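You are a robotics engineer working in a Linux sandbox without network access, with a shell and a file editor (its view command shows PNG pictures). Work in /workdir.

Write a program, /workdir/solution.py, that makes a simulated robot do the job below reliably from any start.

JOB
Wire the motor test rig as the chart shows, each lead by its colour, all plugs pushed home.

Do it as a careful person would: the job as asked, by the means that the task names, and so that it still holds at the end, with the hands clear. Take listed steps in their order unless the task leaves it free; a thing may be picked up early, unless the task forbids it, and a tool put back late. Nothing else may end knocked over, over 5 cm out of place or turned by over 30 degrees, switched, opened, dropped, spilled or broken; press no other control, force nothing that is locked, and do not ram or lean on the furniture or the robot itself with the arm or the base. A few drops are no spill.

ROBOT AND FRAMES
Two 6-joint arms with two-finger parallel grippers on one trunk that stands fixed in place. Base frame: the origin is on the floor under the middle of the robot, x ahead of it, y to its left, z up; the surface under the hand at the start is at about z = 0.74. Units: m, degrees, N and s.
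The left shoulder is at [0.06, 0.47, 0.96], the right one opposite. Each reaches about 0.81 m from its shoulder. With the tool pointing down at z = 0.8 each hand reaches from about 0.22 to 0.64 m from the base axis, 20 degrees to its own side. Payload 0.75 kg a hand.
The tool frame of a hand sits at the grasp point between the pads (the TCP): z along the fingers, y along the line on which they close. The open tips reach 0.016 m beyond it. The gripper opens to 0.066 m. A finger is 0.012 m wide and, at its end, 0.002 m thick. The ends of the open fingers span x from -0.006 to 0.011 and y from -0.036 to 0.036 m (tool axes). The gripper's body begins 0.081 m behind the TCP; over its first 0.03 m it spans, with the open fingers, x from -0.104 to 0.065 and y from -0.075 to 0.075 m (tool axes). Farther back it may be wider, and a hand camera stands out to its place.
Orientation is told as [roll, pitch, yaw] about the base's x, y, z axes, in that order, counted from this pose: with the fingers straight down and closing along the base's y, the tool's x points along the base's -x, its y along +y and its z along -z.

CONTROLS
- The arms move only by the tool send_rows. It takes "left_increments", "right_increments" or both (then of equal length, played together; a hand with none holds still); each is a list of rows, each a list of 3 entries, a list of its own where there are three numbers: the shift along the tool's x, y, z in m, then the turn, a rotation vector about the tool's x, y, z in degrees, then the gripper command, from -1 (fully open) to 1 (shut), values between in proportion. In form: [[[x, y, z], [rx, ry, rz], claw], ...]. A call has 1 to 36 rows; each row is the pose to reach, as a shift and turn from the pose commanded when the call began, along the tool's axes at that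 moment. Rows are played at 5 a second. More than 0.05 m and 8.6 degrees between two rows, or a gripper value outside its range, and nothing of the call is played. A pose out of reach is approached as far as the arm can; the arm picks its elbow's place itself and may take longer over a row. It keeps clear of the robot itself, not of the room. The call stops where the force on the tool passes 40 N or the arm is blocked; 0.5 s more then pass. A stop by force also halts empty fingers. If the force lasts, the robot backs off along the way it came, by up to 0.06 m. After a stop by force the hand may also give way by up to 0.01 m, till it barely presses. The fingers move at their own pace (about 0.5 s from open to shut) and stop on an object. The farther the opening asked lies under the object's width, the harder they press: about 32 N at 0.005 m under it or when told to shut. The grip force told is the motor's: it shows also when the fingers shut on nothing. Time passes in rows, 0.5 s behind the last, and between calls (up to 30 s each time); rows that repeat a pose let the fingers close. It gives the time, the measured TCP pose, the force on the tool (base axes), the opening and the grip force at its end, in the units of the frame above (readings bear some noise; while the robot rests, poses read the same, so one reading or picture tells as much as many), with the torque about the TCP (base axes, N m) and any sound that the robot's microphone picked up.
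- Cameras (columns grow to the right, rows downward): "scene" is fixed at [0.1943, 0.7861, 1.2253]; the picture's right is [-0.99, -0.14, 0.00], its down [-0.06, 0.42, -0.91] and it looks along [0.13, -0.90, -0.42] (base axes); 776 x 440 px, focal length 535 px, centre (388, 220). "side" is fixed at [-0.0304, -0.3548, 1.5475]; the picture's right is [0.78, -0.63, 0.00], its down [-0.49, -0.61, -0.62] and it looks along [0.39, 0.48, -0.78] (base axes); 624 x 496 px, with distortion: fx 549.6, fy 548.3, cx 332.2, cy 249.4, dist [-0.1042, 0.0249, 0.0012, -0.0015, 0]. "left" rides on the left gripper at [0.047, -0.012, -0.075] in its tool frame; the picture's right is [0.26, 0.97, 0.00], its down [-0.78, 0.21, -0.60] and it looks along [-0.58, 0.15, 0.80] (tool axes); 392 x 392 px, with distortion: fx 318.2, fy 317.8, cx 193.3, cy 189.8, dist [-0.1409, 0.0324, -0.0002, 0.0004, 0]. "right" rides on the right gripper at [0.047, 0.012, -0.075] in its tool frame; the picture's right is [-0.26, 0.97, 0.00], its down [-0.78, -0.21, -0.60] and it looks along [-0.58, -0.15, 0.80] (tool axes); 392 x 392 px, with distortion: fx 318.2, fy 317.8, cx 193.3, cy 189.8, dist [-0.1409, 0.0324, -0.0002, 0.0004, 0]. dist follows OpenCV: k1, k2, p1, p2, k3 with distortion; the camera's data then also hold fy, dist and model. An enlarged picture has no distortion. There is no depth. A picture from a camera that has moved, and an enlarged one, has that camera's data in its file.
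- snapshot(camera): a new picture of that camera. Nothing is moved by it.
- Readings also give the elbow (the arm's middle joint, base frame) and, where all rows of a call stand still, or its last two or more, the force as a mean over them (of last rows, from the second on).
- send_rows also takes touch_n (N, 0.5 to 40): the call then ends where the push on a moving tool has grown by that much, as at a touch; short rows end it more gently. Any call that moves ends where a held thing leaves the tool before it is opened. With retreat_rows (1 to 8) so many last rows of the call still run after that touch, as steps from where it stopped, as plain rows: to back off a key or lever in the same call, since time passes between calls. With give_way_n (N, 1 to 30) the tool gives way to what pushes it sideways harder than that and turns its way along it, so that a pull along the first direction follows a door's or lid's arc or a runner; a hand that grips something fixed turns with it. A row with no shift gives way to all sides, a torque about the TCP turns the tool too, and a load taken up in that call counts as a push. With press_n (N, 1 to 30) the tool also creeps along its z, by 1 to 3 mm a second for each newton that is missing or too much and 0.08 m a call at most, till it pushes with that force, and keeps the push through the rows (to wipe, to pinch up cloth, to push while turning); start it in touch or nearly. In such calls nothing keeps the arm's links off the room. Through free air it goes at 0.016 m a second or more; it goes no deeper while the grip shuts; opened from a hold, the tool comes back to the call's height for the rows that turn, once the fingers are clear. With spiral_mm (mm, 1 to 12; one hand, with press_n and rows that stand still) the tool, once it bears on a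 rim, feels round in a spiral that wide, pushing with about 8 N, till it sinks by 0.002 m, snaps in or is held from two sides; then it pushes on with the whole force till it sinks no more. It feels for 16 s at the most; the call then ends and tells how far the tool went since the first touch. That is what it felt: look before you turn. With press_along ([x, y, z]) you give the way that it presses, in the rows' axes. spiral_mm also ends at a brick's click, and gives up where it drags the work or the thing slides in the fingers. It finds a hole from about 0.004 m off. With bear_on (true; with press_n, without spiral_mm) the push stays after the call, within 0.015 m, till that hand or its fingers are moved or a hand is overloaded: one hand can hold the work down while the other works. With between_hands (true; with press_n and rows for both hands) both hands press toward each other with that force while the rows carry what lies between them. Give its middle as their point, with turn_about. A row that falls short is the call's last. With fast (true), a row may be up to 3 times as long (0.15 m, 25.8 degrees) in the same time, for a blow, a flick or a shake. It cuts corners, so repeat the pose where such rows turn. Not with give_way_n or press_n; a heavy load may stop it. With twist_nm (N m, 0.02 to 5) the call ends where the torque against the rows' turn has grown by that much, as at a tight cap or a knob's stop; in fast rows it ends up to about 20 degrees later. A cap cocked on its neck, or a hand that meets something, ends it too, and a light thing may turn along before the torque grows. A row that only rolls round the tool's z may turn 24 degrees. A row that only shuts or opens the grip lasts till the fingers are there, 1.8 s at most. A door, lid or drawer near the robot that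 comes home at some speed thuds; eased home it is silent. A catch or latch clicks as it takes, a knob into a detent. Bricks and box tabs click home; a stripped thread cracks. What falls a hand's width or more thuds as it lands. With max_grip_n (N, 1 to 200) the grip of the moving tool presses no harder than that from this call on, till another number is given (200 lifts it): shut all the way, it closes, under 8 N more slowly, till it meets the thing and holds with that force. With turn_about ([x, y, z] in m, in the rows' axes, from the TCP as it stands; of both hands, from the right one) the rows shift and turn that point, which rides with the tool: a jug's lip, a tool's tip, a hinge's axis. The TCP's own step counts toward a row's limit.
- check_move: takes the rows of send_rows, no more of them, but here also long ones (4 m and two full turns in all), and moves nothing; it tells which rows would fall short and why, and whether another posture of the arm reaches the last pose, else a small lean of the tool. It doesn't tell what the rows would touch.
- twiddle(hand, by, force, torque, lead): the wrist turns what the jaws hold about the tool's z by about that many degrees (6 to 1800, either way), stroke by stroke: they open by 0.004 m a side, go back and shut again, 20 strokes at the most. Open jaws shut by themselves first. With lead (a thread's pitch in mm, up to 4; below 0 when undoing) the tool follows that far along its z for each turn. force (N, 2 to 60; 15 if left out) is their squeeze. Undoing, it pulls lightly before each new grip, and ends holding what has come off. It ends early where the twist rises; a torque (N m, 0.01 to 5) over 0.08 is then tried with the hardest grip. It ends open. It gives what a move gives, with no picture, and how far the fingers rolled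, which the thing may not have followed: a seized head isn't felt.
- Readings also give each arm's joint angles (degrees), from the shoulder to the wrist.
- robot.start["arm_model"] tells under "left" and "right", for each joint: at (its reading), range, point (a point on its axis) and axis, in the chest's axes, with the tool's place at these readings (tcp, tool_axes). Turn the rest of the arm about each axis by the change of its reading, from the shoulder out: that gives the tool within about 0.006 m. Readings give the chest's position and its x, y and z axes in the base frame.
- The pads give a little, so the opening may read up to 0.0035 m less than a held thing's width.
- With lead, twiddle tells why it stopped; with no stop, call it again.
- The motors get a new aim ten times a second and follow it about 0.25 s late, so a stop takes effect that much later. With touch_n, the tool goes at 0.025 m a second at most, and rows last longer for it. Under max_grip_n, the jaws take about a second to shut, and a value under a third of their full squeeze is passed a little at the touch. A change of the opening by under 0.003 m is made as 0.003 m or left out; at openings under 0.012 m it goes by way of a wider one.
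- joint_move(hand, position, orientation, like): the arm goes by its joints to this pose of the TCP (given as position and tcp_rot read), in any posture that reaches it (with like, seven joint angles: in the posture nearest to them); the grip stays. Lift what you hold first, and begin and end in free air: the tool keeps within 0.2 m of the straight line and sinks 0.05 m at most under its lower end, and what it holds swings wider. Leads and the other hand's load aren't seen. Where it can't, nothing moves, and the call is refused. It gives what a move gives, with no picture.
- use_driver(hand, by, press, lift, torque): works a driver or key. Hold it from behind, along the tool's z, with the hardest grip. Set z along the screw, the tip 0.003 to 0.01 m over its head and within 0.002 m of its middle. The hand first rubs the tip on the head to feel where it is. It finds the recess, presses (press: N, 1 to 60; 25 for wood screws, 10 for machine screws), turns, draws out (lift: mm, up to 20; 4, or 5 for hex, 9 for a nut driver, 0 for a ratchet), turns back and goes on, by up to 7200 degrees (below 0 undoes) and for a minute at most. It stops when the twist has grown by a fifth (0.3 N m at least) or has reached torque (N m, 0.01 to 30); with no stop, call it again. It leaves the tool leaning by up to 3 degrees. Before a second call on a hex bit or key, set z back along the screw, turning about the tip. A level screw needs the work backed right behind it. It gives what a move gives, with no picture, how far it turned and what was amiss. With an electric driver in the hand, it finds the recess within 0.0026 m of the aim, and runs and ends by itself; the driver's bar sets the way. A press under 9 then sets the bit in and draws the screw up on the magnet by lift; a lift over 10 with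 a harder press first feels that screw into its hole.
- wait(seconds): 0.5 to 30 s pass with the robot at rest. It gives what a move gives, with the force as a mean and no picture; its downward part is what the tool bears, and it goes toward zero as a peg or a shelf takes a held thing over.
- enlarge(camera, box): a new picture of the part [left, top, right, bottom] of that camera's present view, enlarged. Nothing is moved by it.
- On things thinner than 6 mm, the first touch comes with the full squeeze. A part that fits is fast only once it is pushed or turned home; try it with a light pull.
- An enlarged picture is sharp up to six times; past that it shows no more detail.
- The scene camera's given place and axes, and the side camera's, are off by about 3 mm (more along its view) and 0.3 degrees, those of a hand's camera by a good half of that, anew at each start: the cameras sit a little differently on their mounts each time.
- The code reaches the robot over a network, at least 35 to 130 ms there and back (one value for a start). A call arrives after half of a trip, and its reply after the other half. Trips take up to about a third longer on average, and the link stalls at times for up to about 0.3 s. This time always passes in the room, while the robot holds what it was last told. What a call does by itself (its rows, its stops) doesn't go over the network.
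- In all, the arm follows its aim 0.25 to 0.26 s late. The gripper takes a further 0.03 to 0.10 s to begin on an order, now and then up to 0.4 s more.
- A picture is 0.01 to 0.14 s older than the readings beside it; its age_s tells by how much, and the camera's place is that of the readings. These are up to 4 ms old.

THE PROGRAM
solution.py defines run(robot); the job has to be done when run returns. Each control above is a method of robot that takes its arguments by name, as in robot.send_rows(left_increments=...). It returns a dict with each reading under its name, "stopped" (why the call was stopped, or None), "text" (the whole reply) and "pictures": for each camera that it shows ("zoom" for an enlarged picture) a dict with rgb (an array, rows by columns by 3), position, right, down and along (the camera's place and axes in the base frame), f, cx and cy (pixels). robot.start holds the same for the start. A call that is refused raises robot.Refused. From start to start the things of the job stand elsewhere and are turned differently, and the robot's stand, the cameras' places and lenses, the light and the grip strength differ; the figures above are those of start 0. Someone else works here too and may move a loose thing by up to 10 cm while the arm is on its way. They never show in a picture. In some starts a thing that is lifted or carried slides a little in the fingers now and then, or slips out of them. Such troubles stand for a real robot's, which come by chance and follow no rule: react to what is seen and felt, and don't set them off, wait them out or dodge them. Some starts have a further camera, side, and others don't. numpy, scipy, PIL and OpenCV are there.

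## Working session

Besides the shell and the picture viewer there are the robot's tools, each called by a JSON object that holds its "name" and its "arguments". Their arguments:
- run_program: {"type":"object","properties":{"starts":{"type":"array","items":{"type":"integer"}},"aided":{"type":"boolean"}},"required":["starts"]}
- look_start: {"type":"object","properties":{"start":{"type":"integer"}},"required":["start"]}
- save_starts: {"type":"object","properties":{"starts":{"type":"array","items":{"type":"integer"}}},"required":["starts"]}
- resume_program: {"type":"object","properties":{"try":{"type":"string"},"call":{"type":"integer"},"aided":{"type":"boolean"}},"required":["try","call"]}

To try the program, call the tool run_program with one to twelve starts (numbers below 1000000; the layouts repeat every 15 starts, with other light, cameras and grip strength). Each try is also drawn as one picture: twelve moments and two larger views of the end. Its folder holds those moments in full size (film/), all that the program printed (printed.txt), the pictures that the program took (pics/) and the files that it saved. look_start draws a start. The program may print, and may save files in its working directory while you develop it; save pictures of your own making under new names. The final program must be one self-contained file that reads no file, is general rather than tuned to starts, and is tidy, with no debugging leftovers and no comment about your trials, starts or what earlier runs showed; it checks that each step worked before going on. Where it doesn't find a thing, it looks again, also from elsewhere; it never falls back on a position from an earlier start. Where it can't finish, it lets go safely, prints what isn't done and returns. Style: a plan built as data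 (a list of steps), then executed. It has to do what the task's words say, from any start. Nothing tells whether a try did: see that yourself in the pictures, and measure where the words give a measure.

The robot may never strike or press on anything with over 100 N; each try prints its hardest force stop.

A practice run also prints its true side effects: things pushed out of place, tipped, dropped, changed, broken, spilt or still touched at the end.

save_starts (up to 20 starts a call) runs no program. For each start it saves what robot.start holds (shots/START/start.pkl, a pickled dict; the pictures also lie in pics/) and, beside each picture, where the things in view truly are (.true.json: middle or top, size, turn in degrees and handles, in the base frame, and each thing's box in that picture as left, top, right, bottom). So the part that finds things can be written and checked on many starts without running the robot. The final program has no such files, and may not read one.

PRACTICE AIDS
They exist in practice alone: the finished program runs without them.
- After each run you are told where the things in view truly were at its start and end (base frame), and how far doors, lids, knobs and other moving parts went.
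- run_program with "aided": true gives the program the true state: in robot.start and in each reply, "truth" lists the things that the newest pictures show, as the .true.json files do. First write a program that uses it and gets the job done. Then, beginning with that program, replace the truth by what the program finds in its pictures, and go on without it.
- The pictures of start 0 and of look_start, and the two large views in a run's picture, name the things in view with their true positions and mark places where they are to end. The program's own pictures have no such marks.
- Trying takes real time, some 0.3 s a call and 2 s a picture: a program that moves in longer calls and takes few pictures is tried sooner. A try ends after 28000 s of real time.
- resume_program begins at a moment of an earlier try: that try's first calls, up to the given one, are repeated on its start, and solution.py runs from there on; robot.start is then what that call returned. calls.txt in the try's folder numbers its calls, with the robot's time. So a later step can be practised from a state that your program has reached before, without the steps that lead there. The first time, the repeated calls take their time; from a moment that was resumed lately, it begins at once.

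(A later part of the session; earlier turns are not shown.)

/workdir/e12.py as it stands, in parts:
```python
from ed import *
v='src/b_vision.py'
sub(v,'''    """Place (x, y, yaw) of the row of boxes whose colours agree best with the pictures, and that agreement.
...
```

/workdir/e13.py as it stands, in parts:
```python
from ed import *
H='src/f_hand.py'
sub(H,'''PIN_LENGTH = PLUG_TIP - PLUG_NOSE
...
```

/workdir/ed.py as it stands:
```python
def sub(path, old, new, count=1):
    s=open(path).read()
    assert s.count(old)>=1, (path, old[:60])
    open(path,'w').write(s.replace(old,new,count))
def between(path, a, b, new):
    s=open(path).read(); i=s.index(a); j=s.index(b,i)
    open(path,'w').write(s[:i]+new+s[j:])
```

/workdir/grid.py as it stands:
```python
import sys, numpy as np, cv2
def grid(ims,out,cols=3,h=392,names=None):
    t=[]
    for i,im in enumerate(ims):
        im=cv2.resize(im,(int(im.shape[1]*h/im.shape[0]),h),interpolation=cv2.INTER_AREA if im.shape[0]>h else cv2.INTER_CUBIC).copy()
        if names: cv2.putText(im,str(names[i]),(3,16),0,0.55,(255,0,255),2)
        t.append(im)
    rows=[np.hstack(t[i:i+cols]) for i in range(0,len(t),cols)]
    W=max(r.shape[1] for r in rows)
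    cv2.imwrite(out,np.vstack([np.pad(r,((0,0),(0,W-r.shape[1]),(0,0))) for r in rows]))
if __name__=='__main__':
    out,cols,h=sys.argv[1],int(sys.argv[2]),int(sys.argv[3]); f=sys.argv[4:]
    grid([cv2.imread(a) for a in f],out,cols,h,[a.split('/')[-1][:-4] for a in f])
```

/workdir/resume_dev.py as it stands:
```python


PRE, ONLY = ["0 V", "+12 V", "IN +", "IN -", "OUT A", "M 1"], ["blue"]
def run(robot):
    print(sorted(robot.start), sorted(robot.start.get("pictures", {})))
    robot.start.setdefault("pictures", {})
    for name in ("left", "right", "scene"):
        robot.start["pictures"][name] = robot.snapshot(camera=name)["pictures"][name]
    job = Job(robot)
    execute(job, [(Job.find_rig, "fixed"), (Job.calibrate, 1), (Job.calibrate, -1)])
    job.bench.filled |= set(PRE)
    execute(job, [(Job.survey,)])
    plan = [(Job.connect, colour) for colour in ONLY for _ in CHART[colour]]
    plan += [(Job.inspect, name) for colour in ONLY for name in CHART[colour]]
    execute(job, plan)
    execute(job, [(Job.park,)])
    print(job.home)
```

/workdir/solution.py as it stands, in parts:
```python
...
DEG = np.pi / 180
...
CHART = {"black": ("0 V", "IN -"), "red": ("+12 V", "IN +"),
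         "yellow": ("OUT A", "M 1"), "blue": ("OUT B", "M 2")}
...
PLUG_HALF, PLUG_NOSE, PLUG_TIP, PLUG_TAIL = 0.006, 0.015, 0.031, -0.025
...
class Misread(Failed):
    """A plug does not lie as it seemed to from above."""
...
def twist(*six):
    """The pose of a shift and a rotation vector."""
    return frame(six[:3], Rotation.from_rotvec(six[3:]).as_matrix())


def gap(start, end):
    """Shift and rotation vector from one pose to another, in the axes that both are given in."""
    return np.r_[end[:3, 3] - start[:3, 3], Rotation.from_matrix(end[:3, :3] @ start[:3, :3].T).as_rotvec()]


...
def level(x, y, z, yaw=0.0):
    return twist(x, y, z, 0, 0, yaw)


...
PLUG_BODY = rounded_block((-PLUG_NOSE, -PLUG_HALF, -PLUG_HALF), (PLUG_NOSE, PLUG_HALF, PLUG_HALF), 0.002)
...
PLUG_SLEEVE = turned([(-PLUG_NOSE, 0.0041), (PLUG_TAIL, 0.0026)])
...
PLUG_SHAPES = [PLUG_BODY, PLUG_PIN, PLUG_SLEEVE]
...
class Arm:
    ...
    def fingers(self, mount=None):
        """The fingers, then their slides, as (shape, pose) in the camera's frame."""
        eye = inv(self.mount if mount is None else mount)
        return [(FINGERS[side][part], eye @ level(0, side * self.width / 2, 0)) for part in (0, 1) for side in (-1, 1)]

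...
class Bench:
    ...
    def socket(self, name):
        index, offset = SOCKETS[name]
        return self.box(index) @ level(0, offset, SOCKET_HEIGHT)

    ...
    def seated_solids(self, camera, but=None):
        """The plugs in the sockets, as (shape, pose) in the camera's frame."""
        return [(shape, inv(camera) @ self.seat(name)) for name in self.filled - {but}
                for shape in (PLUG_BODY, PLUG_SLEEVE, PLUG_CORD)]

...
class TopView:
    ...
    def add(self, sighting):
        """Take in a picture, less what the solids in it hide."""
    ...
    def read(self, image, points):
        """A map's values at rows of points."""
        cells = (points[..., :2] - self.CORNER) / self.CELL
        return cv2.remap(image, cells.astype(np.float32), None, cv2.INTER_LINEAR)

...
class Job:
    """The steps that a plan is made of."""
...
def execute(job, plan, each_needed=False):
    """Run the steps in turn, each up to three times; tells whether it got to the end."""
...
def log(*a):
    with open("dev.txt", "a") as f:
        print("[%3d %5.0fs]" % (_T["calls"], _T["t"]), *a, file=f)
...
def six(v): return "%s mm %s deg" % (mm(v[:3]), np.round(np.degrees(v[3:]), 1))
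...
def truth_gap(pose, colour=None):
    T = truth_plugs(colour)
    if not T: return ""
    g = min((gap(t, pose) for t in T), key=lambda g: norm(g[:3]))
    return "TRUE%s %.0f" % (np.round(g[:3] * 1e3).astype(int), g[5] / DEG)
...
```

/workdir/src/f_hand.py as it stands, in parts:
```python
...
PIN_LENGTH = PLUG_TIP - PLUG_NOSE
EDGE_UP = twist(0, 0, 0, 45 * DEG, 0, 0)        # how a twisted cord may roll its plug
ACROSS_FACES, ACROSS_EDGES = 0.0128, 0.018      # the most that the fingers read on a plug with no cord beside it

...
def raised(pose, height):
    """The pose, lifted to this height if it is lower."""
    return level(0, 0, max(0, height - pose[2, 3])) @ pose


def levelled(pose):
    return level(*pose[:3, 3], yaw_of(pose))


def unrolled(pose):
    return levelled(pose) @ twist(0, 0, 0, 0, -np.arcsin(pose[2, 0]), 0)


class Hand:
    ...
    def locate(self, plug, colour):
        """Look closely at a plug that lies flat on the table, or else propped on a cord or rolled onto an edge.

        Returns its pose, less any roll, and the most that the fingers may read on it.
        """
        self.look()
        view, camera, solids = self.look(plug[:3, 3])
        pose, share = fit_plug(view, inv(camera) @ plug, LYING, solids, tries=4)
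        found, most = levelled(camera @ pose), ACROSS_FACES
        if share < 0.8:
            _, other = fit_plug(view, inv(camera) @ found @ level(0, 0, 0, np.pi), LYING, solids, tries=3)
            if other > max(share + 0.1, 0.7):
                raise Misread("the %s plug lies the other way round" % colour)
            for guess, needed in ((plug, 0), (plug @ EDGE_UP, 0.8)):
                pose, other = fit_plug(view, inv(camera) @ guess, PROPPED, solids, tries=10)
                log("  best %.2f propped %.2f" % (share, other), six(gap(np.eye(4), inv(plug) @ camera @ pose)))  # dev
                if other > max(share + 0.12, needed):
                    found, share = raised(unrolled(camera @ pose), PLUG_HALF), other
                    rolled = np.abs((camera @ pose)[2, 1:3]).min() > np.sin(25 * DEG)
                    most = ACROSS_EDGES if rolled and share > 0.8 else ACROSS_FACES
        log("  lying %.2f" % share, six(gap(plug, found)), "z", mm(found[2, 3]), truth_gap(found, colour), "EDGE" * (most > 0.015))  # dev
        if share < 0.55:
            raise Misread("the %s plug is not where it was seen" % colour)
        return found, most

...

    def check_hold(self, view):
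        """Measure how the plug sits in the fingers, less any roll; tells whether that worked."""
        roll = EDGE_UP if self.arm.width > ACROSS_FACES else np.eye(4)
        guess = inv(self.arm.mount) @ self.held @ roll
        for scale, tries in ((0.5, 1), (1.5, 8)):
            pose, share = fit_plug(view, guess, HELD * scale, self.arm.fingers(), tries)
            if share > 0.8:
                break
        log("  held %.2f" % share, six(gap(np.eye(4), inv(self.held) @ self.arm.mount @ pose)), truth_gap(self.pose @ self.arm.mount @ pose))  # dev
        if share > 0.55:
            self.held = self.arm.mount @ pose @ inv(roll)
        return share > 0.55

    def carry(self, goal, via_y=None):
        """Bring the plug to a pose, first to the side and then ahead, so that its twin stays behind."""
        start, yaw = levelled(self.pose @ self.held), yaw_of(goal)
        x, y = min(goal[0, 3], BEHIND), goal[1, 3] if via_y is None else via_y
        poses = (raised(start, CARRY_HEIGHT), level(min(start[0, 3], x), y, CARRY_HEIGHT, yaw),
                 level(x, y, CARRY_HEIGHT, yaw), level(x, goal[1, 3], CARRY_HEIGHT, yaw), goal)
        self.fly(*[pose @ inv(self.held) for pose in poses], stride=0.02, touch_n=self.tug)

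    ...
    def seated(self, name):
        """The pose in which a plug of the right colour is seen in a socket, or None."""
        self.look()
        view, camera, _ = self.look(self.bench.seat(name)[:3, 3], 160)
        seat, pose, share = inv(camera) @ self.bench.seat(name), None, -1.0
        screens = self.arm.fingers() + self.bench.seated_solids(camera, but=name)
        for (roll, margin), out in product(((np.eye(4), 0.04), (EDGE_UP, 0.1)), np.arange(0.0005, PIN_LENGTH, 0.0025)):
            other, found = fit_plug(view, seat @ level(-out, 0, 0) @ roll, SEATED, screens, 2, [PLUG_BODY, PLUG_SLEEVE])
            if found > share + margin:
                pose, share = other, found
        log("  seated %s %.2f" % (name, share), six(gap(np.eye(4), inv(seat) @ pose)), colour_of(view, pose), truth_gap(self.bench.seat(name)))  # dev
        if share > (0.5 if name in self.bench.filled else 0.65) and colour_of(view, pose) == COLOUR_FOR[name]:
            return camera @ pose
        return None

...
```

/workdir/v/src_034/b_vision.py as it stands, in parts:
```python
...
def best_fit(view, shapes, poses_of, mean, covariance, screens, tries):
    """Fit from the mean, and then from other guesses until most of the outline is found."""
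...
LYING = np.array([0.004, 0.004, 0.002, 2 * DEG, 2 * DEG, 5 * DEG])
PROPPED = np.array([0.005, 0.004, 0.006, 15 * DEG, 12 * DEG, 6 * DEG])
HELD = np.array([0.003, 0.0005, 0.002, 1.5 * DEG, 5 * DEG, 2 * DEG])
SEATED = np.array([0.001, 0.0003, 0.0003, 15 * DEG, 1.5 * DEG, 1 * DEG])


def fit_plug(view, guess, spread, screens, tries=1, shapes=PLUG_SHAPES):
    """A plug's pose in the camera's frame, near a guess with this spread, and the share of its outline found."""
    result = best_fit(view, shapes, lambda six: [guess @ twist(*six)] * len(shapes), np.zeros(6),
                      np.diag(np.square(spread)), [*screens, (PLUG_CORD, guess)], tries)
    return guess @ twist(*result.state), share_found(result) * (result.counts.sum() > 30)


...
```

```bash
cd /workdir && grep -E "^\[(19[0-9]| 74) " runs/037_start202/dev.txt | cut -c1-170; f=runs/037_start202/fits; python3 grid.py v/a.png 4 380 $f/068_032_plug.jpg $f/074_035_plug.jpg $f/074_036_plug.jpg $(ls $f/19[0-9]_*plug.jpg)
```

```text
[ 74  1077s]    fit 074_034_box 0.00 of 0 
[ 74  1077s]    fit 074_035_plug 0.68 of 97 [32  8 26]/[54 11 32]
[ 74  1077s]    fit 074_036_plug 0.68 of 98 [35  9 23]/[56 10 32]
[ 74  1077s]   held 0.68 [-1.   0.  -0.1] mm [46.  -0.2  0.1] deg 
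[191  1354s]    go right [-97.2 -20.1  35. ] miss [0.2 5.2 2.8] mm [ 0.6 -0.   0.6] deg [ 50.  42.  87.  11.  26. -25.] [-1.5 -1.6  1.4]
[192  1355s]    go right [-97.2 -20.1  35. ] miss [ 2.4 -0.4  2. ] mm [ 0.4 -0.3 -0.3] deg [ 50.  43.  86.  12.  27. -26.] [-1.1 -3.2  0.7]
[193  1357s]    go right [-97.2 -20.1  35. ] miss [ 0.4 -0.1  1.4] mm [ 0.1 -0.1 -0.2] deg [ 50.  43.  86.  12.  26. -26.] [ 0.9  1.7 -0.6]
[195  1358s]    fit 195_085_box 0.87 of 76 
[196  1358s]    fit 196_086_box 0.00 of 0 
[196  1358s]    fit 196_087_plug 0.50 of 150 [58  1 16]/[90 15 45]
[196  1358s]    fit 196_088_plug 0.79 of 152 [90 29  1]/[95 56  1]
[196  1358s] FAILED connect ['blue'] the blue plug lies the other way round
[198  1362s]    go right [-107.6  -43.1   88.3] miss [-0.7 -0.6  2.2] mm [-0.  -0.2  0.1] deg [ 49.  33.  93.  12.  29. -26.] [ 2.5  3.  -2.3]
[199  1368s] === connect blue ['OUT B']
```

View /workdir/v/a.png

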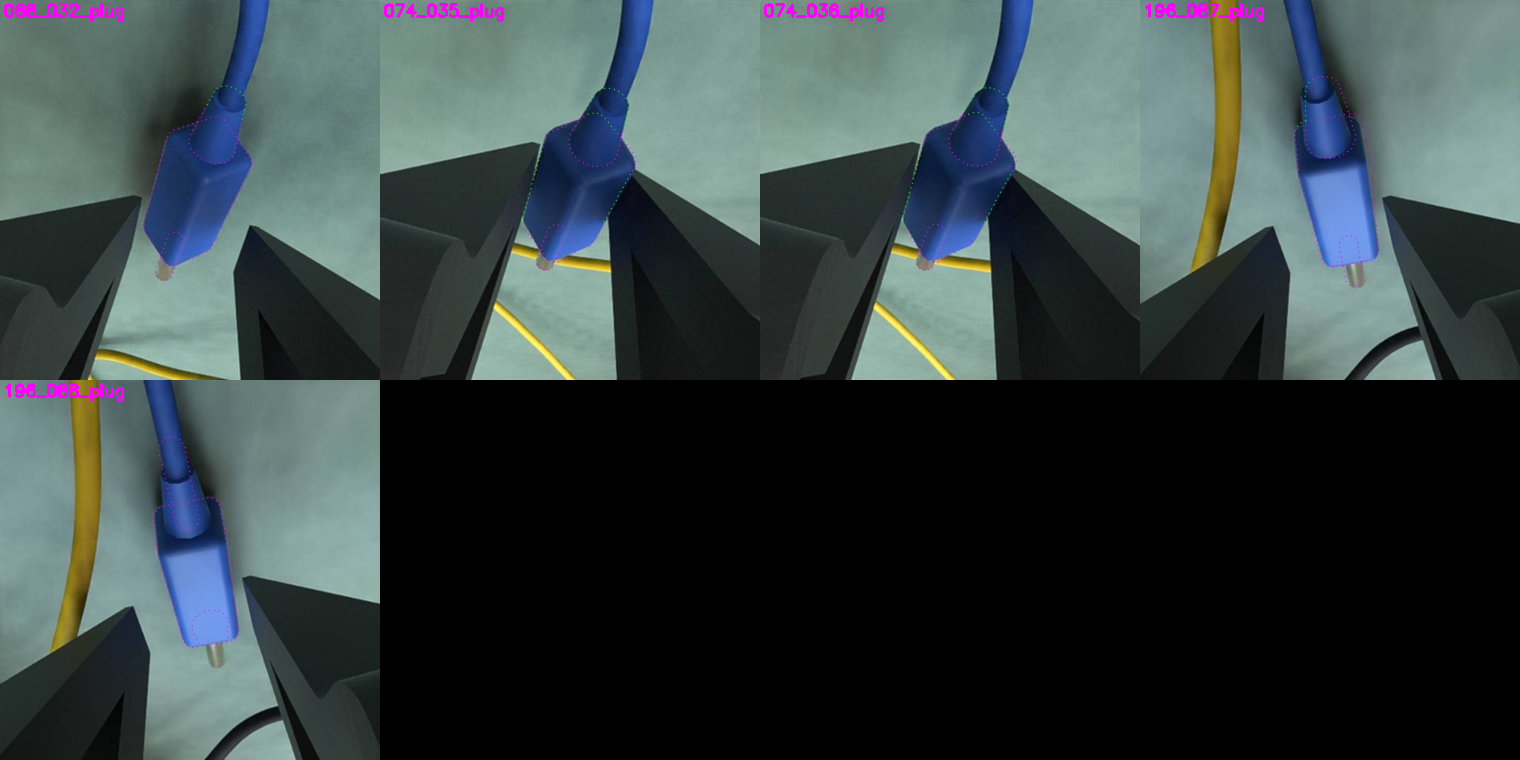

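```bash
cd /workdir && cat > e14.py <<'EOF'
from ed import *
H='src/f_hand.py'; V='src/b_vision.py'
sub(H,'''EDGE_UP = twist(0, 0, 0, 45 * DEG, 0, 0)        # how a twisted cord may roll its plug
''','')
sub(V,'''SEATED = np.array([0.001, 0.0003, 0.0003, 15 * DEG, 1.5 * DEG, 1 * DEG])
''','''HELD_BY_EDGES = np.array([0.003, 0.0005, 0.002, 8 * DEG, 5 * DEG, 2 * DEG])
SEATED = np.array([0.001, 0.0003, 0.0003, 15 * DEG, 1.5 * DEG, 1 * DEG])
FACE_UP, EDGE_UP = np.eye(4), twist(0, 0, 0, 45 * DEG, 0, 0)        # a twisted cord may roll its plug
''')
sub(V,'''tries=1, shapes=PLUG_SHAPES):
    """A plug's pose in the camera's frame, near a guess with this spread, and the share of its outline found."""
    result = best_fit(view, shapes, lambda six: [guess @ twist(*six)] * len(shapes), np.zeros(6),''','''tries=1, roll=FACE_UP, shapes=PLUG_SHAPES):
    """A plug's pose in the camera's frame, less the given roll, near a guess, and the share of its outline found."""
    result = best_fit(view, shapes, lambda six: [guess @ twist(*six) @ roll] * len(shapes), np.zeros(6),''')
between(H,'        pose, share = fit_plug(view, inv(camera) @ plug, LYING','        log("  lying','''        pose, flat = fit_plug(view, inv(camera) @ plug, LYING, solids, tries=4)
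        found, share, most = levelled(camera @ pose), flat, ACROSS_FACES
        if flat < 0.8:
            _, reverse = fit_plug(view, inv(camera) @ found @ level(0, 0, 0, np.pi), LYING, solids, tries=3)
            for roll, needed in ((FACE_UP, 0), (EDGE_UP, 0.8)):
                pose, other = fit_plug(view, inv(camera) @ plug, PROPPED, solids, 10, roll)
                log("  best %.2f reverse %.2f propped %.2f" % (share, reverse, other), six(gap(np.eye(4), inv(plug) @ camera @ pose @ roll)))  # dev
                if other > max(share + 0.12, needed):
                    found, share = raised(unrolled(camera @ pose), PLUG_HALF), other
                    rolled = np.abs((camera @ pose @ roll)[2, 1:3]).min() > np.sin(25 * DEG)
                    most = ACROSS_EDGES if rolled and share > 0.8 else ACROSS_FACES
            if reverse > max(flat + 0.1, 0.7, share - 0.05):
                raise Misread("the %s plug lies the other way round" % colour)
''')
between(H,'    def check_hold(self','    def carry(self','''    def check_hold(self, view):
        """Measure how the plug sits in the fingers, less any roll; tells whether that worked."""
        roll, spread = (EDGE_UP, HELD_BY_EDGES) if self.arm.width > ACROSS_FACES else (FACE_UP, HELD)
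        guess = inv(self.arm.mount) @ self.held
        for scale, tries in ((0.5, 1), (1.5, 8)):
            pose, share = fit_plug(view, guess, spread * scale, self.arm.fingers(), tries, roll)
            if share > 0.8:
                break
        log("  held %.2f" % share, six(gap(np.eye(4), inv(self.held) @ self.arm.mount @ pose @ roll)), truth_gap(self.pose @ self.arm.mount @ pose))  # dev
        if share > 0.55:
            held = self.arm.mount @ pose
            self.held = held @ twist(0, 0, 0, np.arctan2(held[1, 2], held[1, 1]), 0, 0)
        return share > 0.55

''')
sub(H,'''        for (roll, margin), out in product(((np.eye(4), 0.04), (EDGE_UP, 0.1)), np.arange(0.0005, PIN_LENGTH, 0.0025)):
            other, found = fit_plug(view, seat @ level(-out, 0, 0) @ roll, SEATED, screens, 2, [PLUG_BODY, PLUG_SLEEVE])
''','''        for (roll, margin), out in product(((FACE_UP, 0.04), (EDGE_UP, 0.1)), np.arange(0.0005, PIN_LENGTH, 0.0025)):
            other, found = fit_plug(view, seat @ level(-out, 0, 0), SEATED, screens, 2, roll, [PLUG_BODY, PLUG_SLEEVE])
''')
s=open('resume_dev.py').read()
s=s.replace('''    plan = [(Job.connect, colour) for colour in ONLY for _ in CHART[colour]]
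''','''    job.bench.filled.add("M 2")
    execute(job, [(Job.connect, "blue")])
    job.bench.filled.discard("M 2")
    plan = [(Job.inspect, "OUT B"), (Job.connect, "blue")]
''').replace('''    print(sorted(robot.start), sorted(robot.start.get("pictures", {})))
''','')
open('resume_dev2.py','w').write(s)
EOF
python3 e14.py && grep -n "fit_plug(" src/*.py | cut -c1-170 && ./build.sh resume_dev2.py && python3 undef.py solution.py | head -1
```

```text
src/b_vision.py:182:def fit_plug(view, guess, spread, screens, tries=1, roll=FACE_UP, shapes=PLUG_SHAPES):
src/e_topview.py:192:                    pose, share = fit_plug(view, inv(camera) @ blob, SCANNED, solids, tries=6 if score > 0.55 else 1)
src/f_hand.py:115:        pose, flat = fit_plug(view, inv(camera) @ plug, LYING, solids, tries=4)
src/f_hand.py:118:            _, reverse = fit_plug(view, inv(camera) @ found @ level(0, 0, 0, np.pi), LYING, solids, tries=3)
src/f_hand.py:120:                pose, other = fit_plug(view, inv(camera) @ plug, PROPPED, solids, 10, roll)
src/f_hand.py:200:            pose, share = fit_plug(view, guess, spread * scale, self.arm.fingers(), tries, roll)
src/f_hand.py:295:            other, found = fit_plug(view, seat @ level(-out, 0, 0), SEATED, screens, 2, roll, [PLUG_BODY, PLUG_SLEEVE])
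undefined {}
```

{"name": "resume_program", "arguments": {"try": "035_start202", "call": 461}}

```text
start 202: the program ran to its end; ended at 1717 s after 378 calls; force stops 0; side effects: none; picture: runs/038_start202/film.png
truly, at the start (base frame, m): black test lead middle [0.327, 0.051, 0.743]; black banana plug middle [0.411, 0.103, 0.746], turned -74.0 degrees; black banana plug middle [0.425, 0.052, 0.746], turned -73.0 degrees; red test lead middle [0.319, 0.209, 0.743]; red banana plug middle [0.417, 0.223, 0.746], turned -98.0 degrees; red banana plug middle [0.41, 0.171, 0.746], turned -98.0 degrees; yellow test lead middle [0.317, -0.251, 0.743]; yellow banana plug middle [0.402, -0.2, 0.746], turned -75.0 degrees; yellow banana plug middle [0.416, -0.25, 0.746], turned -75.0 degrees; blue test lead middle [0.343, 0.013, 0.744]; blue banana plug middle [0.439, -0.016, 0.746], turned -123.0 degrees; blue banana plug middle [0.409, -0.059, 0.746], turned -120.0 degrees; wiring chart middle [0.705, -0.032, 0.873], turned -92.0 degrees; blue resistor block middle [0.412, -0.498, 0.765], turned -90.0 degrees; transistor block middle [0.482, -0.498, 0.766], turned -90.0 degrees; capacitor block middle [0.412, -0.55, 0.766], turned -90.0 degrees
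truly, at the end (base frame, m): black test lead middle [0.426, 0.115, 0.757]; black banana plug middle [0.5, 0.217, 0.774], turned -90.0 degrees; black banana plug middle [0.5, 0.014, 0.774], turned -90.0 degrees; red test lead middle [0.461, 0.057, 0.777]; red banana plug middle [0.499, 0.171, 0.774], turned -86.0 degrees; red banana plug middle [0.499, 0.055, 0.774], turned -87.0 degrees; yellow test lead middle [0.415, -0.112, 0.757]; yellow banana plug middle [0.5, -0.034, 0.774], turned -90.0 degrees; yellow banana plug middle [0.5, -0.193, 0.774], turned -90.0 degrees; blue test lead middle [0.463, -0.112, 0.777]; blue banana plug middle [0.5, -0.236, 0.774], turned -93.0 degrees; blue banana plug middle [0.5, -0.076, 0.774], turned -91.0 degrees; transistor block middle [0.482, -0.498, 0.766], turned -90.0 degrees; block holder middle [0.447, -0.55, 0.748], turned -90.0 degrees
Step connect blue: the right arm was stopped.
Step connect blue: the right arm was stopped.
{'OUT B'}
```

```bash
cd /workdir && grep -v -E "   go|   fit|   cand" runs/038_start202/dev.txt | cut -c1-170 | head -110
```

```text
[  8   936s] row [ 0.5193 -0.0223 -0.009 ] 0.7570621468926554 [True, True]
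[ 40   991s] over {}
[ 40   991s] === connect blue ['OUT B']
[ 47  1011s] choose  [-131.5   20.7] -89 None
[ 47  1011s] choose  [-131.5   20.7] -89 ('4.4 r[0.0, 0.0, 0.0] left tilt 30 along -3', [0.0, 0.0], [0.0, 12.0])
[ 47  1011s] relay to [-160.   -14.6    6. ] 0.0 0.3680738003933501
[ 52  1025s]   best 0.48 reverse 0.44 propped 0.93 [ 2.8 -2.8  2.6] mm [-38.3  -0.7  -0.1] deg
[ 52  1025s]   best 0.93 reverse 0.44 propped 0.96 [ 3.  -2.8  2.4] mm [49.3 -0.7  0.5] deg
[ 52  1025s]   lying 0.93 [-2.7 -2.9  2.6] mm [-0.7 -0.   0.2] deg z 8.6  EDGE
[ 58  1034s]   best 0.40 reverse 0.36 propped 0.72 [ 0.4 -1.2  0.1] mm [-33.7  -0.   -1.7] deg
[ 58  1034s]   best 0.72 reverse 0.36 propped 0.94 [-0.5 -1.3  0.8] mm [49.3 -0.3 -1.3] deg
[ 58  1034s]   lying 0.94 [-1.3  0.5  0.8] mm [ 0.2  0.  -1.3] deg z 9.4  EDGE
[ 61  1040s]   width 0.0156
[ 64  1045s]   held 0.89 [-1.5  0.  -1.8] mm [45.8  0.  -0.1] deg 
[ 78  1082s] choose  [-150.6  -18.2] -36 ('3.7 r[0.0, 0.0, 0.0] right tilt 25 along -3', [0.0, 0.0], [12.0, 12.0])
[ 78  1082s] -->  OUT B
[ 81  1088s]   lying 0.97 [-0.4 -0.9 -1. ] mm [0.  0.  2.5] deg z 5.0  
[ 87  1095s]   lying 0.96 [ 0.2 -0.1 -0.2] mm [0.  0.  0.2] deg z 4.8  
[ 89  1098s]   width 0.0109
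[ 92  1103s]   held 0.98 [ 0.2 -0.2  0.8] mm [-0.  -1.7  0.8] deg 
[ 95  1112s]   held 0.99 [-0.  -0.1  0.1] mm [ 0.1 -0.2 -0.3] deg 
[ 95  1112s]   tip [-28.3   0.9   5.4] mm [ 1.1 -0.3 -0.6] deg True True
[ 98  1114s]   held 0.96 [ 0.1 -0.  -0.1] mm [ 0.  0. -0.] deg 
[ 98  1114s]   tip [-11.5   0.1   0.1] mm [ 0.2  0.1 -0.2] deg True True
[101  1116s]   held 0.95 [ 0.1 -0.  -0.1] mm [ 0.  -0.1 -0.1] deg 
[101  1116s]   tip [-4.3  1.8 -0.2] mm [-0.1  0.2  0.4] deg True True
[103  1119s]   press 3 [ 4.  -0.   0.5] mm [-0.  -0.1 -0.1] deg [-3.9 -0.2 -1. ] 0.0109 False
[104  1121s]   press 6 [ 5.8 -0.2  0.4] mm [ 0.2 -0.2  0.1] deg [-6.7 -3.4  0.4] 0.0109 False
[105  1123s]   press 10 [10.7 -0.2  0.4] mm [ 0.3 -0.2 -0.1] deg [-9.5  0.2 -2.3] 0.0109 False
[106  1125s]   press 14 [12.7 -0.2  0.3] mm [ 0.3 -0.1  0. ] deg [-15.2  -1.4   0.3] 0.0109 False
[107  1127s] TEXT ['heard: snap']
[107  1127s]   press 18 [17.3 -0.4  0.5] mm [ 0.3 -0.3  0.2] deg [-16.3   0.1  -1.7] 0.0109 True
[114  1137s]   seated OUT B 0.97 [-0.2  0.2  0. ] mm [ 1.7 -0.1 -0.3] deg blue 
[114  1137s] === connect blue ['M 2']
[137  1178s] choose  [-71.8  97.4] 49 ('-22.8 r[14.0, 0.0, 0.0] right tilt 30 along 2', [-8.0, 0.0], [-12.0, 12.0])
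[137  1178s] choose drag [-71.8  97.4] 49 ('2.3 r[0.0, 0.0, 0.0] right tilt 25 along -81', [0.0, 0.0], [-12.0, 48.0])
[141  1216s]   cord [-2.  0.] votes 1.78 11
[148  1227s]   width 0.0016
[160  1250s] choose  [-88.3 128.8] 59 ('-7.1 r[2.3, 0.0, 0.0] right tilt 35 along -3', [0.0, 0.0], [0.0, 0.0])
[160  1250s] -->  M 2
[165  1261s]   best 0.68 reverse 0.56 propped 0.98 [ 1.   0.2 -0.3] mm [-19.4  -0.3   2.3] deg
[165  1261s]   best 0.98 reverse 0.56 propped 0.97 [ 1.1  0.2 -0.4] mm [70.1  1.5  2. ] deg
[165  1261s]   lying 0.98 [0.3 1.  0. ] mm [-0.1  0.   2.3] deg z 6.0  
[172  1271s]   best 0.52 reverse 0.48 propped 0.99 [-0.6 -0.   0.7] mm [-20.1  -0.2   0.5] deg
[172  1271s]   best 0.99 reverse 0.48 propped 0.58 [ 0.7 -0.2  0.1] mm [68.5  4.9 -6.5] deg
[172  1271s]   lying 0.99 [-0.2 -0.5  0.7] mm [ 0.1 -0.   0.5] deg z 6.7  
[174  1277s]   width 0.0109
[177  1280s]   held 0.96 [-1.1 -0.2  0.1] mm [-0.1  1.5  0.3] deg 
[178  1287s] STOP stopped in row 10 (right hand): the force on the tool changed by as much as was asked; the commanded pose now lies on the row's line, as far along as th
[178  1287s] FAILED connect ['blue'] the right arm was stopped
[186  1306s] === connect blue ['M 2']
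[199  1328s] choose  [-92.5 128.2] 65 ('-61.7 r[30.0, 0.0, 14.0] right tilt 30 along -8', [0.0, 0.0], [12.0, -24.0])
[199  1328s] choose drag [-92.5 128.2] 65 ('-6.8 r[0.0, 0.0, 6.1] right tilt 25 along -108', [0.0, 0.0], [48.0, -48.0])
[203  1346s]   cord [1. 0.] votes 2.39 7
[210  1356s]   width 0.0021
[221  1380s] choose  [-62.1  79.1] 55 ('-58.0 r[24.0, 14.0, 0.0] right tilt 25 along -8', [0.0, 8.0], [-24.0, 24.0])
[221  1380s] choose drag [-62.1  79.1] 55 ('-0.9 r[0.0, 0.0, 3.2] right tilt 10 along -93', [0.0, 0.0], [-24.0, 60.0])
[226  1399s]   cord [0. 0.] votes 1.06 4
[234  1411s]   width 0.0016
[246  1434s] choose  [-90.  113.7] 60 ('-5.4 r[0.3, 0.0, 0.0] right tilt 30 along -3', [0.0, 0.0], [0.0, -12.0])
[246  1434s] -->  M 2
[251  1445s]   best 0.57 reverse 0.57 propped 0.99 [0.4 2.1 0.1] mm [-20.4   0.3  -0.1] deg
[251  1445s]   best 0.99 reverse 0.57 propped 0.99 [ 0.6  2.1 -0.1] mm [69.   0.  -0.2] deg
[251  1445s]   lying 0.99 [-1.6  1.4  0.1] mm [-0.2  0.1 -0.1] deg z 6.1  
[257  1455s]   best 0.46 reverse 0.45 propped 0.98 [-0.8 -0.1  0.8] mm [-18.1  -0.7   1.1] deg
[257  1455s]   best 0.98 reverse 0.45 propped 0.67 [-1.8 -0.5 -0.5] mm [69.9  4.4 -4.3] deg
[257  1455s]   lying 0.98 [-0.4 -0.8  0.8] mm [ 0.4 -0.2  1.2] deg z 6.9  
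[260  1461s]   width 0.0109
[263  1466s]   held 0.98 [ 1.8 -0.2  2.2] mm [-0.1  0.4  0.2] deg 
[264  1471s] STOP stopped in row 8 (right hand): the force on the tool changed by as much as was asked; the commanded pose now lies on the row's line, as far along as the
[264  1471s] FAILED connect ['blue'] the right arm was stopped
[272  1490s] === connect blue ['M 2']
[282  1507s] choose  [-93.6 106.7] 66 ('-42.2 r[13.6, 0.0, 14.0] right tilt 30 along 2', [0.0, 0.0], [12.0, -12.0])
[282  1507s] choose drag [-93.6 106.7] 66 ('-4.5 r[0.0, 0.0, 4.0] right tilt 10 along -94', [0.0, 0.0], [48.0, -24.0])
[286  1526s]   cord [0. 0.] votes 2.06 6
[292  1536s]   width 0.0016
[304  1559s] choose  [-66.3  75.1] 59 ('-66.2 r[24.0, 0.6, 20.0] right tilt 40 along -3', [-16.0, 8.0], [-24.0, 12.0])
[304  1559s] choose drag [-66.3  75.1] 59 ('-0.6 r[0.0, 0.0, 4.0] right tilt 25 along -65', [0.0, 0.0], [-12.0, 36.0])
[308  1581s]   cord [-1.  0.] votes 1.00 4
[315  1592s]   width 0.0018
[327  1615s] choose  [-75.4 110.2] 53 ('-20.0 r[14.5, 0.0, 0.0] right tilt 35 along -3', [0.0, 0.0], [0.0, 12.0])
[327  1615s] -->  M 2
[332  1626s]   best 0.60 reverse 0.54 propped 1.00 [-0.1  0.7  1.1] mm [-21.6   3.5  -1.4] deg
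[332  1626s]   best 1.00 reverse 0.54 propped 0.99 [0.1 0.7 1. ] mm [67.6  1.5 -3.6] deg
[332  1626s]   lying 1.00 [-0.6  0.4  1.1] mm [-2.5  1.9 -2. ] deg z 7.1  
[338  1636s]   best 0.48 reverse 0.57 propped 1.00 [-1.5  0.4  0.3] mm [-19.3  -0.7   1.3] deg
[338  1636s]   best 1.00 reverse 0.57 propped 0.74 [ 0.2 -0.4 -2. ] mm [66.8  2.8 -2.4] deg
[338  1636s]   lying 1.00 [-1.2 -0.9  0.4] mm [ 0.4 -0.3  1.4] deg z 7.5  
[341  1643s]   width 0.0109
[344  1647s]   held 0.98 [ 0.6 -0.3  1.7] mm [-0.1  0.1 -0.1] deg 
[348  1667s]   held 0.95 [ 0. -0. -0.] mm [-0.   0.  -0.1] deg 
[348  1667s]   tip [-26.4   4.4   1.2] mm [ 0.6 -0.1 -0.1] deg True True
[351  1669s]   held 0.93 [ 0.2 -0.  -0.1] mm [-0.  -0.  -0.1] deg 
[351  1669s]   tip [-12.1   2.3  -1.8] mm [-0.  -0.2  0.3] deg True True
[354  1671s]   held 0.97 [ 0.1 -0.  -0.1] mm [ 0.  -0.1 -0.2] deg 
[354  1671s]   tip [-5.2  0.7 -0.1] mm [-0.1 -0.1 -0.1] deg True True
[356  1674s]   press 3 [ 4.7 -0.1  0.2] mm [ 0.  -0.1 -0. ] deg [-3.   4.5  0.2] 0.0109 False
[357  1676s]   press 6 [ 6.8 -0.4  0.2] mm [0.3 0.1 0.1] deg [-6.5  5.2  0.1] 0.0109 False
[358  1677s]   press 10 [10.8 -0.1  0.2] mm [0.2 0.1 0.4] deg [-6.4  5.6 -1.7] 0.0109 False
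[359  1679s]   press 14 [14.2 -0.3  0. ] mm [0.1 0.1 0.1] deg [-11.6   5.6   0.3] 0.0109 False
[360  1680s] TEXT ['heard: snap']
[360  1680s]   press 18 [17.7 -0.1  0.1] mm [0.3 0.2 0.2] deg [-17.8   4.4   1.1] 0.0109 True
[368  1693s]   seated OUT B 0.95 [-0.5  0.5 -0.1] mm [ 1.8 -0.6 -1.1] deg blue 
[371  1699s]   seated M 2 0.41 [-0.2  0.2  0. ] mm [-2.4 -0.4 -0.7] deg blue 
[374  1704s]   seated M 2 0.37 [-0.2  0.2 -0. ] mm [ 1.1 -0.  -0.7] deg blue 
[377  1710s]   seated M 2 0.39 [-0.5  0.3 -0. ] mm [ 2.1  0.4 -0.7] deg blue 
```

View /workdir/runs/038_start202/film.png

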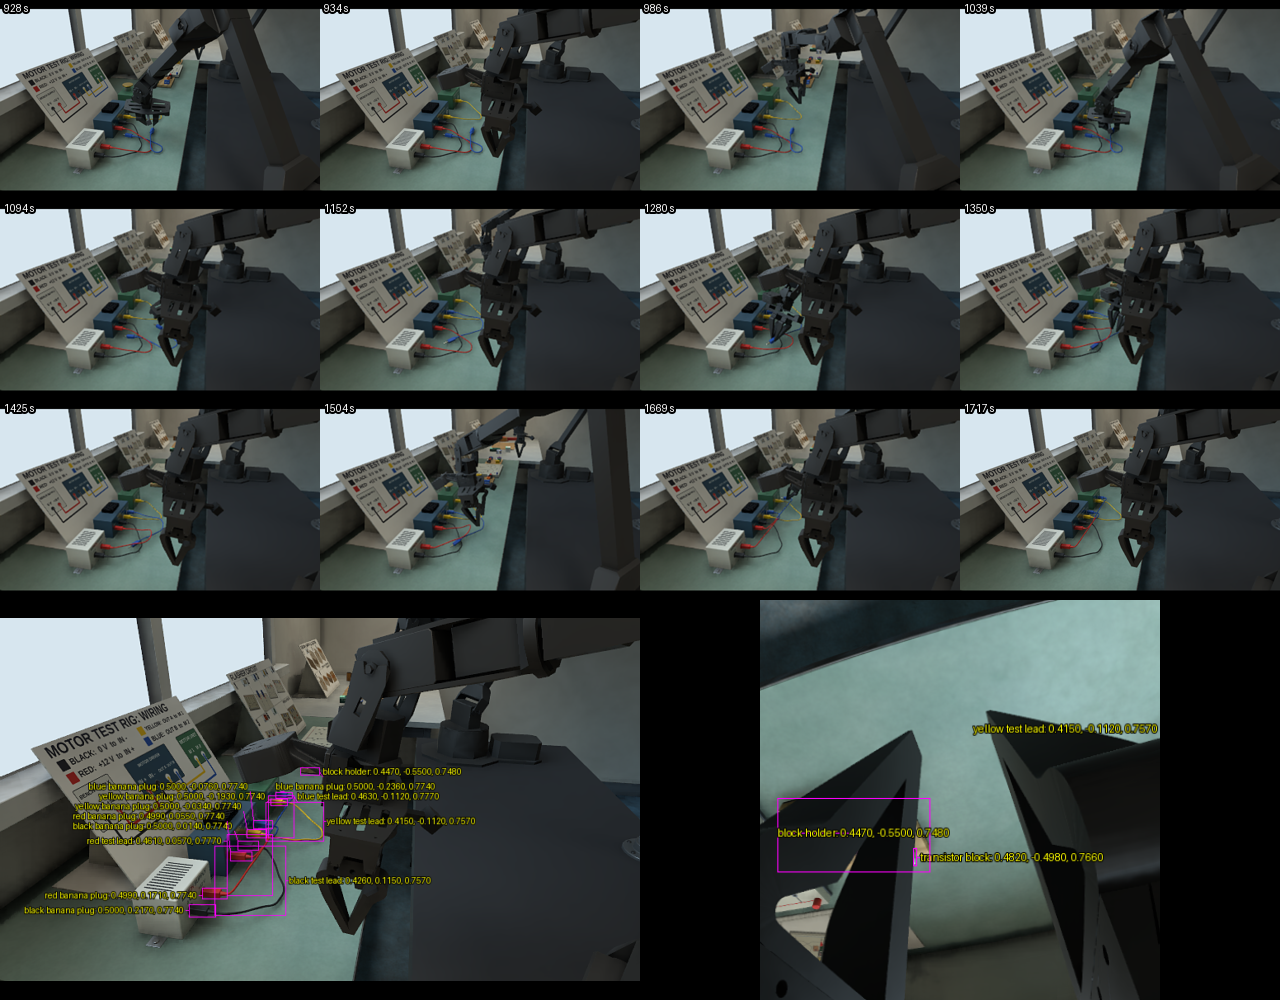

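```bash
cd /workdir && grep -E "^\[(37[0-9]) " runs/038_start202/dev.txt | grep -E "fit" | cut -c1-100 | head -22; f=runs/038_start202/fits; python3 grid.py v/a.png 4 380 $(ls $f/370_*box.jpg $f/371_*box.jpg) $(ls $f/371_*plug.jpg | sed -n '1p;8p') $(ls $f/373_*box.jpg) $(ls $f/374_*plug.jpg | sed -n '1p;8p') $(ls $f/377_*plug.jpg | sed -n '1p')
```

```text
[370  1699s]    fit 370_176_box 0.94 of 123 
[371  1699s]    fit 371_177_box 0.89 of 132 
[371  1699s]    fit 371_178_plug 0.41 of 123 [35 16]/[90 33]
[371  1699s]    fit 371_179_plug 0.29 of 127 [31  6]/[90 37]
[371  1699s]    fit 371_180_plug 0.33 of 126 [36  5]/[93 33]
[371  1699s]    fit 371_181_plug 0.31 of 132 [37  4]/[95 37]
[371  1699s]    fit 371_182_plug 0.27 of 132 [32  3]/[97 35]
[371  1699s]    fit 371_183_plug 0.25 of 138 [31  4]/[99 39]
[371  1699s]    fit 371_184_plug 0.21 of 140 [25  5]/[101  39]
[371  1699s]    fit 371_185_plug 0.31 of 121 [25 13]/[88 33]
[371  1699s]    fit 371_186_plug 0.20 of 126 [16  9]/[90 36]
[371  1699s]    fit 371_187_plug 0.14 of 128 [11  7]/[93 35]
[371  1699s]    fit 371_188_plug 0.14 of 128 [12  6]/[94 34]
[371  1699s]    fit 371_189_plug 0.17 of 131 [16  6]/[96 35]
[371  1699s]    fit 371_190_plug 0.20 of 137 [23  5]/[97 40]
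[371  1699s]    fit 371_191_plug 0.13 of 140 [15  3]/[101  39]
[373  1704s]    fit 373_192_box 0.90 of 118 
[374  1704s]    fit 374_193_box 0.98 of 122 
[374  1704s]    fit 374_194_plug 0.37 of 123 [35 11]/[89 34]
[374  1704s]    fit 374_195_plug 0.32 of 127 [30 11]/[89 38]
[374  1704s]    fit 374_196_plug 0.33 of 126 [33  9]/[93 33]
[374  1704s]    fit 374_197_plug 0.35 of 129 [36  9]/[93 36]
```

View /workdir/v/a.png

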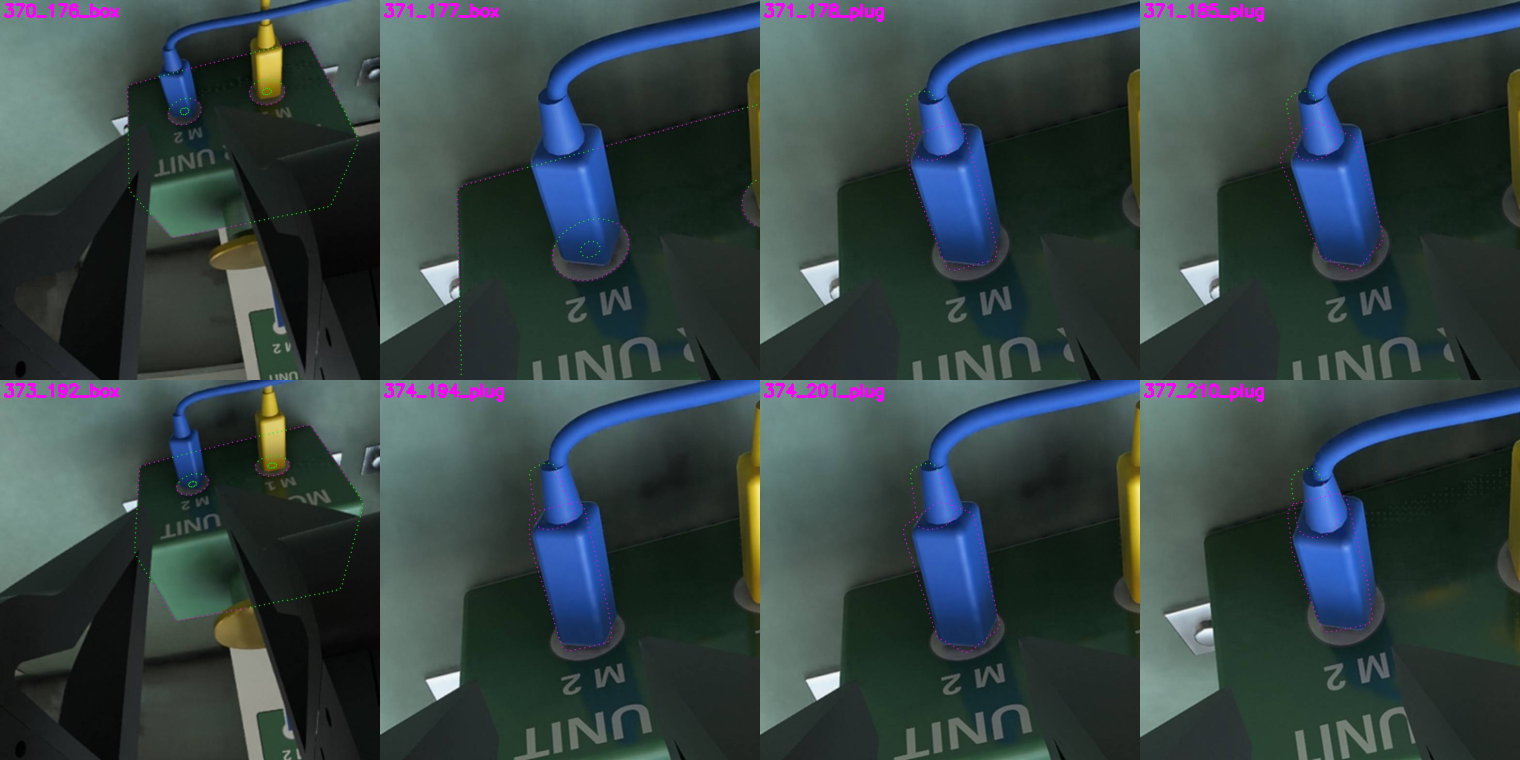

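```bash
cd /workdir && cat > e15.py <<'EOF'
from ed import *
H='src/f_hand.py'; V='src/b_vision.py'
sub(V,'''FACE_UP, EDGE_UP = np.eye(4), twist(0, 0, 0, 45 * DEG, 0, 0)        # a twisted cord may roll its plug
''','''
# A twisted cord may roll its plug, and a taut one pulls it askew in its socket.
FACE_UP, EDGE_UP = np.eye(4), twist(0, 0, 0, 45 * DEG, 0, 0)
ASKEW = [level(PLUG_NOSE, 0, 0, yaw) @ level(-PLUG_NOSE, 0, 0) for yaw in (-3.5 * DEG, 3.5 * DEG)]
''')
sub(V,'tries=1, roll=FACE_UP, shapes','tries=1, turn=FACE_UP, shapes')
sub(V,'less the given roll,','less the given turn,')
sub(V,'twist(*six) @ roll]','twist(*six) @ turn]')
between(H,'        for (roll, margin), out in product','        log("  seated','''        for turn in (FACE_UP, EDGE_UP, *ASKEW):
            for out in np.arange(0.0005, PIN_LENGTH, 0.0025):
                other, found = fit_plug(view, seat @ level(-out, 0, 0), SEATED, screens, 2, turn, PLUG_SHAPES[::2])
                if found > share + 0.04:
                    pose, share = other, found
            if share > 0.7:
                break
''')
sub(H,"PLUG_SHAPES[::2])","shapes)")
sub(H,'''        screens = self.arm.fingers() + self.bench.seated_solids(camera, but=name)
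''','''        shapes, screens = [PLUG_BODY, PLUG_SLEEVE], self.arm.fingers() + self.bench.seated_solids(camera, but=name)
''')
s=open('resume_dev.py').read()
s=s.replace('''    print(sorted(robot.start), sorted(robot.start.get("pictures", {})))
''','')
open('resume_dev.py','w').write(s)
open('resume_dev3.py','w').write(s.replace('"OUT A", "M 1"], ["blue"]','"OUT A", "M 1", "OUT B", "M 2"], ["blue", "red"]').replace('    execute(job, [(Job.survey,)])\n',''))
EOF
python3 e15.py && ./build.sh resume_dev3.py && python3 undef.py solution.py | head -1; tail -2 runs/038_start202/calls.txt
```

```text
undefined {}
838 1710.5 s enlarge
839 1716.5 s send_rows
```

{"name": "resume_program", "arguments": {"try": "038_start202", "call": 839}}

```text
start 202: the program ran to its end; ended at 1800 s after 49 calls; force stops 1, the hardest at 51 N; side effects: none; picture: runs/039_start202/film.png
truly, at the start (base frame, m): black test lead middle [0.327, 0.051, 0.743]; black banana plug middle [0.411, 0.103, 0.746], turned -74.0 degrees; black banana plug middle [0.425, 0.052, 0.746], turned -73.0 degrees; red test lead middle [0.319, 0.209, 0.743]; red banana plug middle [0.417, 0.223, 0.746], turned -98.0 degrees; red banana plug middle [0.41, 0.171, 0.746], turned -98.0 degrees; yellow test lead middle [0.317, -0.251, 0.743]; yellow banana plug middle [0.402, -0.2, 0.746], turned -75.0 degrees; yellow banana plug middle [0.416, -0.25, 0.746], turned -75.0 degrees; blue test lead middle [0.343, 0.013, 0.744]; blue banana plug middle [0.439, -0.016, 0.746], turned -123.0 degrees; blue banana plug middle [0.409, -0.059, 0.746], turned -120.0 degrees; wiring chart middle [0.705, -0.032, 0.873], turned -92.0 degrees; blue resistor block middle [0.412, -0.498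, 0.765], turned -90.0 degrees; transistor block middle [0.482, -0.498, 0.766], turned -90.0 degrees; capacitor block middle [0.412, -0.55, 0.766], turned -90.0 degrees
truly, at the end (base frame, m): black test lead middle [0.426, 0.114, 0.757]; black banana plug middle [0.5, 0.217, 0.774], turned -90.0 degrees; black banana plug middle [0.5, 0.014, 0.774], turned -90.0 degrees; red test lead middle [0.414, 0.092, 0.764]; red banana plug middle [0.5, 0.173, 0.774], turned -90.0 degrees; red banana plug middle [0.5, 0.056, 0.774], turned -90.0 degrees; yellow test lead middle [0.414, -0.111, 0.758]; yellow banana plug middle [0.5, -0.034, 0.774], turned -90.0 degrees; yellow banana plug middle [0.499, -0.193, 0.774], turned -90.0 degrees; blue test lead middle [0.388, -0.019, 0.755]; blue banana plug middle [0.411, 0.114, 0.747], turned -22.0 degrees; blue banana plug middle [0.5, -0.076, 0.774], turned -90.0 degrees; transistor block middle [0.482, -0.498, 0.766], turned -90.0 degrees; block holder middle [0.447, -0.55, 0.748], turned -90.0 degrees; yellow resistor block middle [0.482, -0.602, 0.765], turned -90.0 degrees
{'IN +', '+12 V', 'OUT B'}
```

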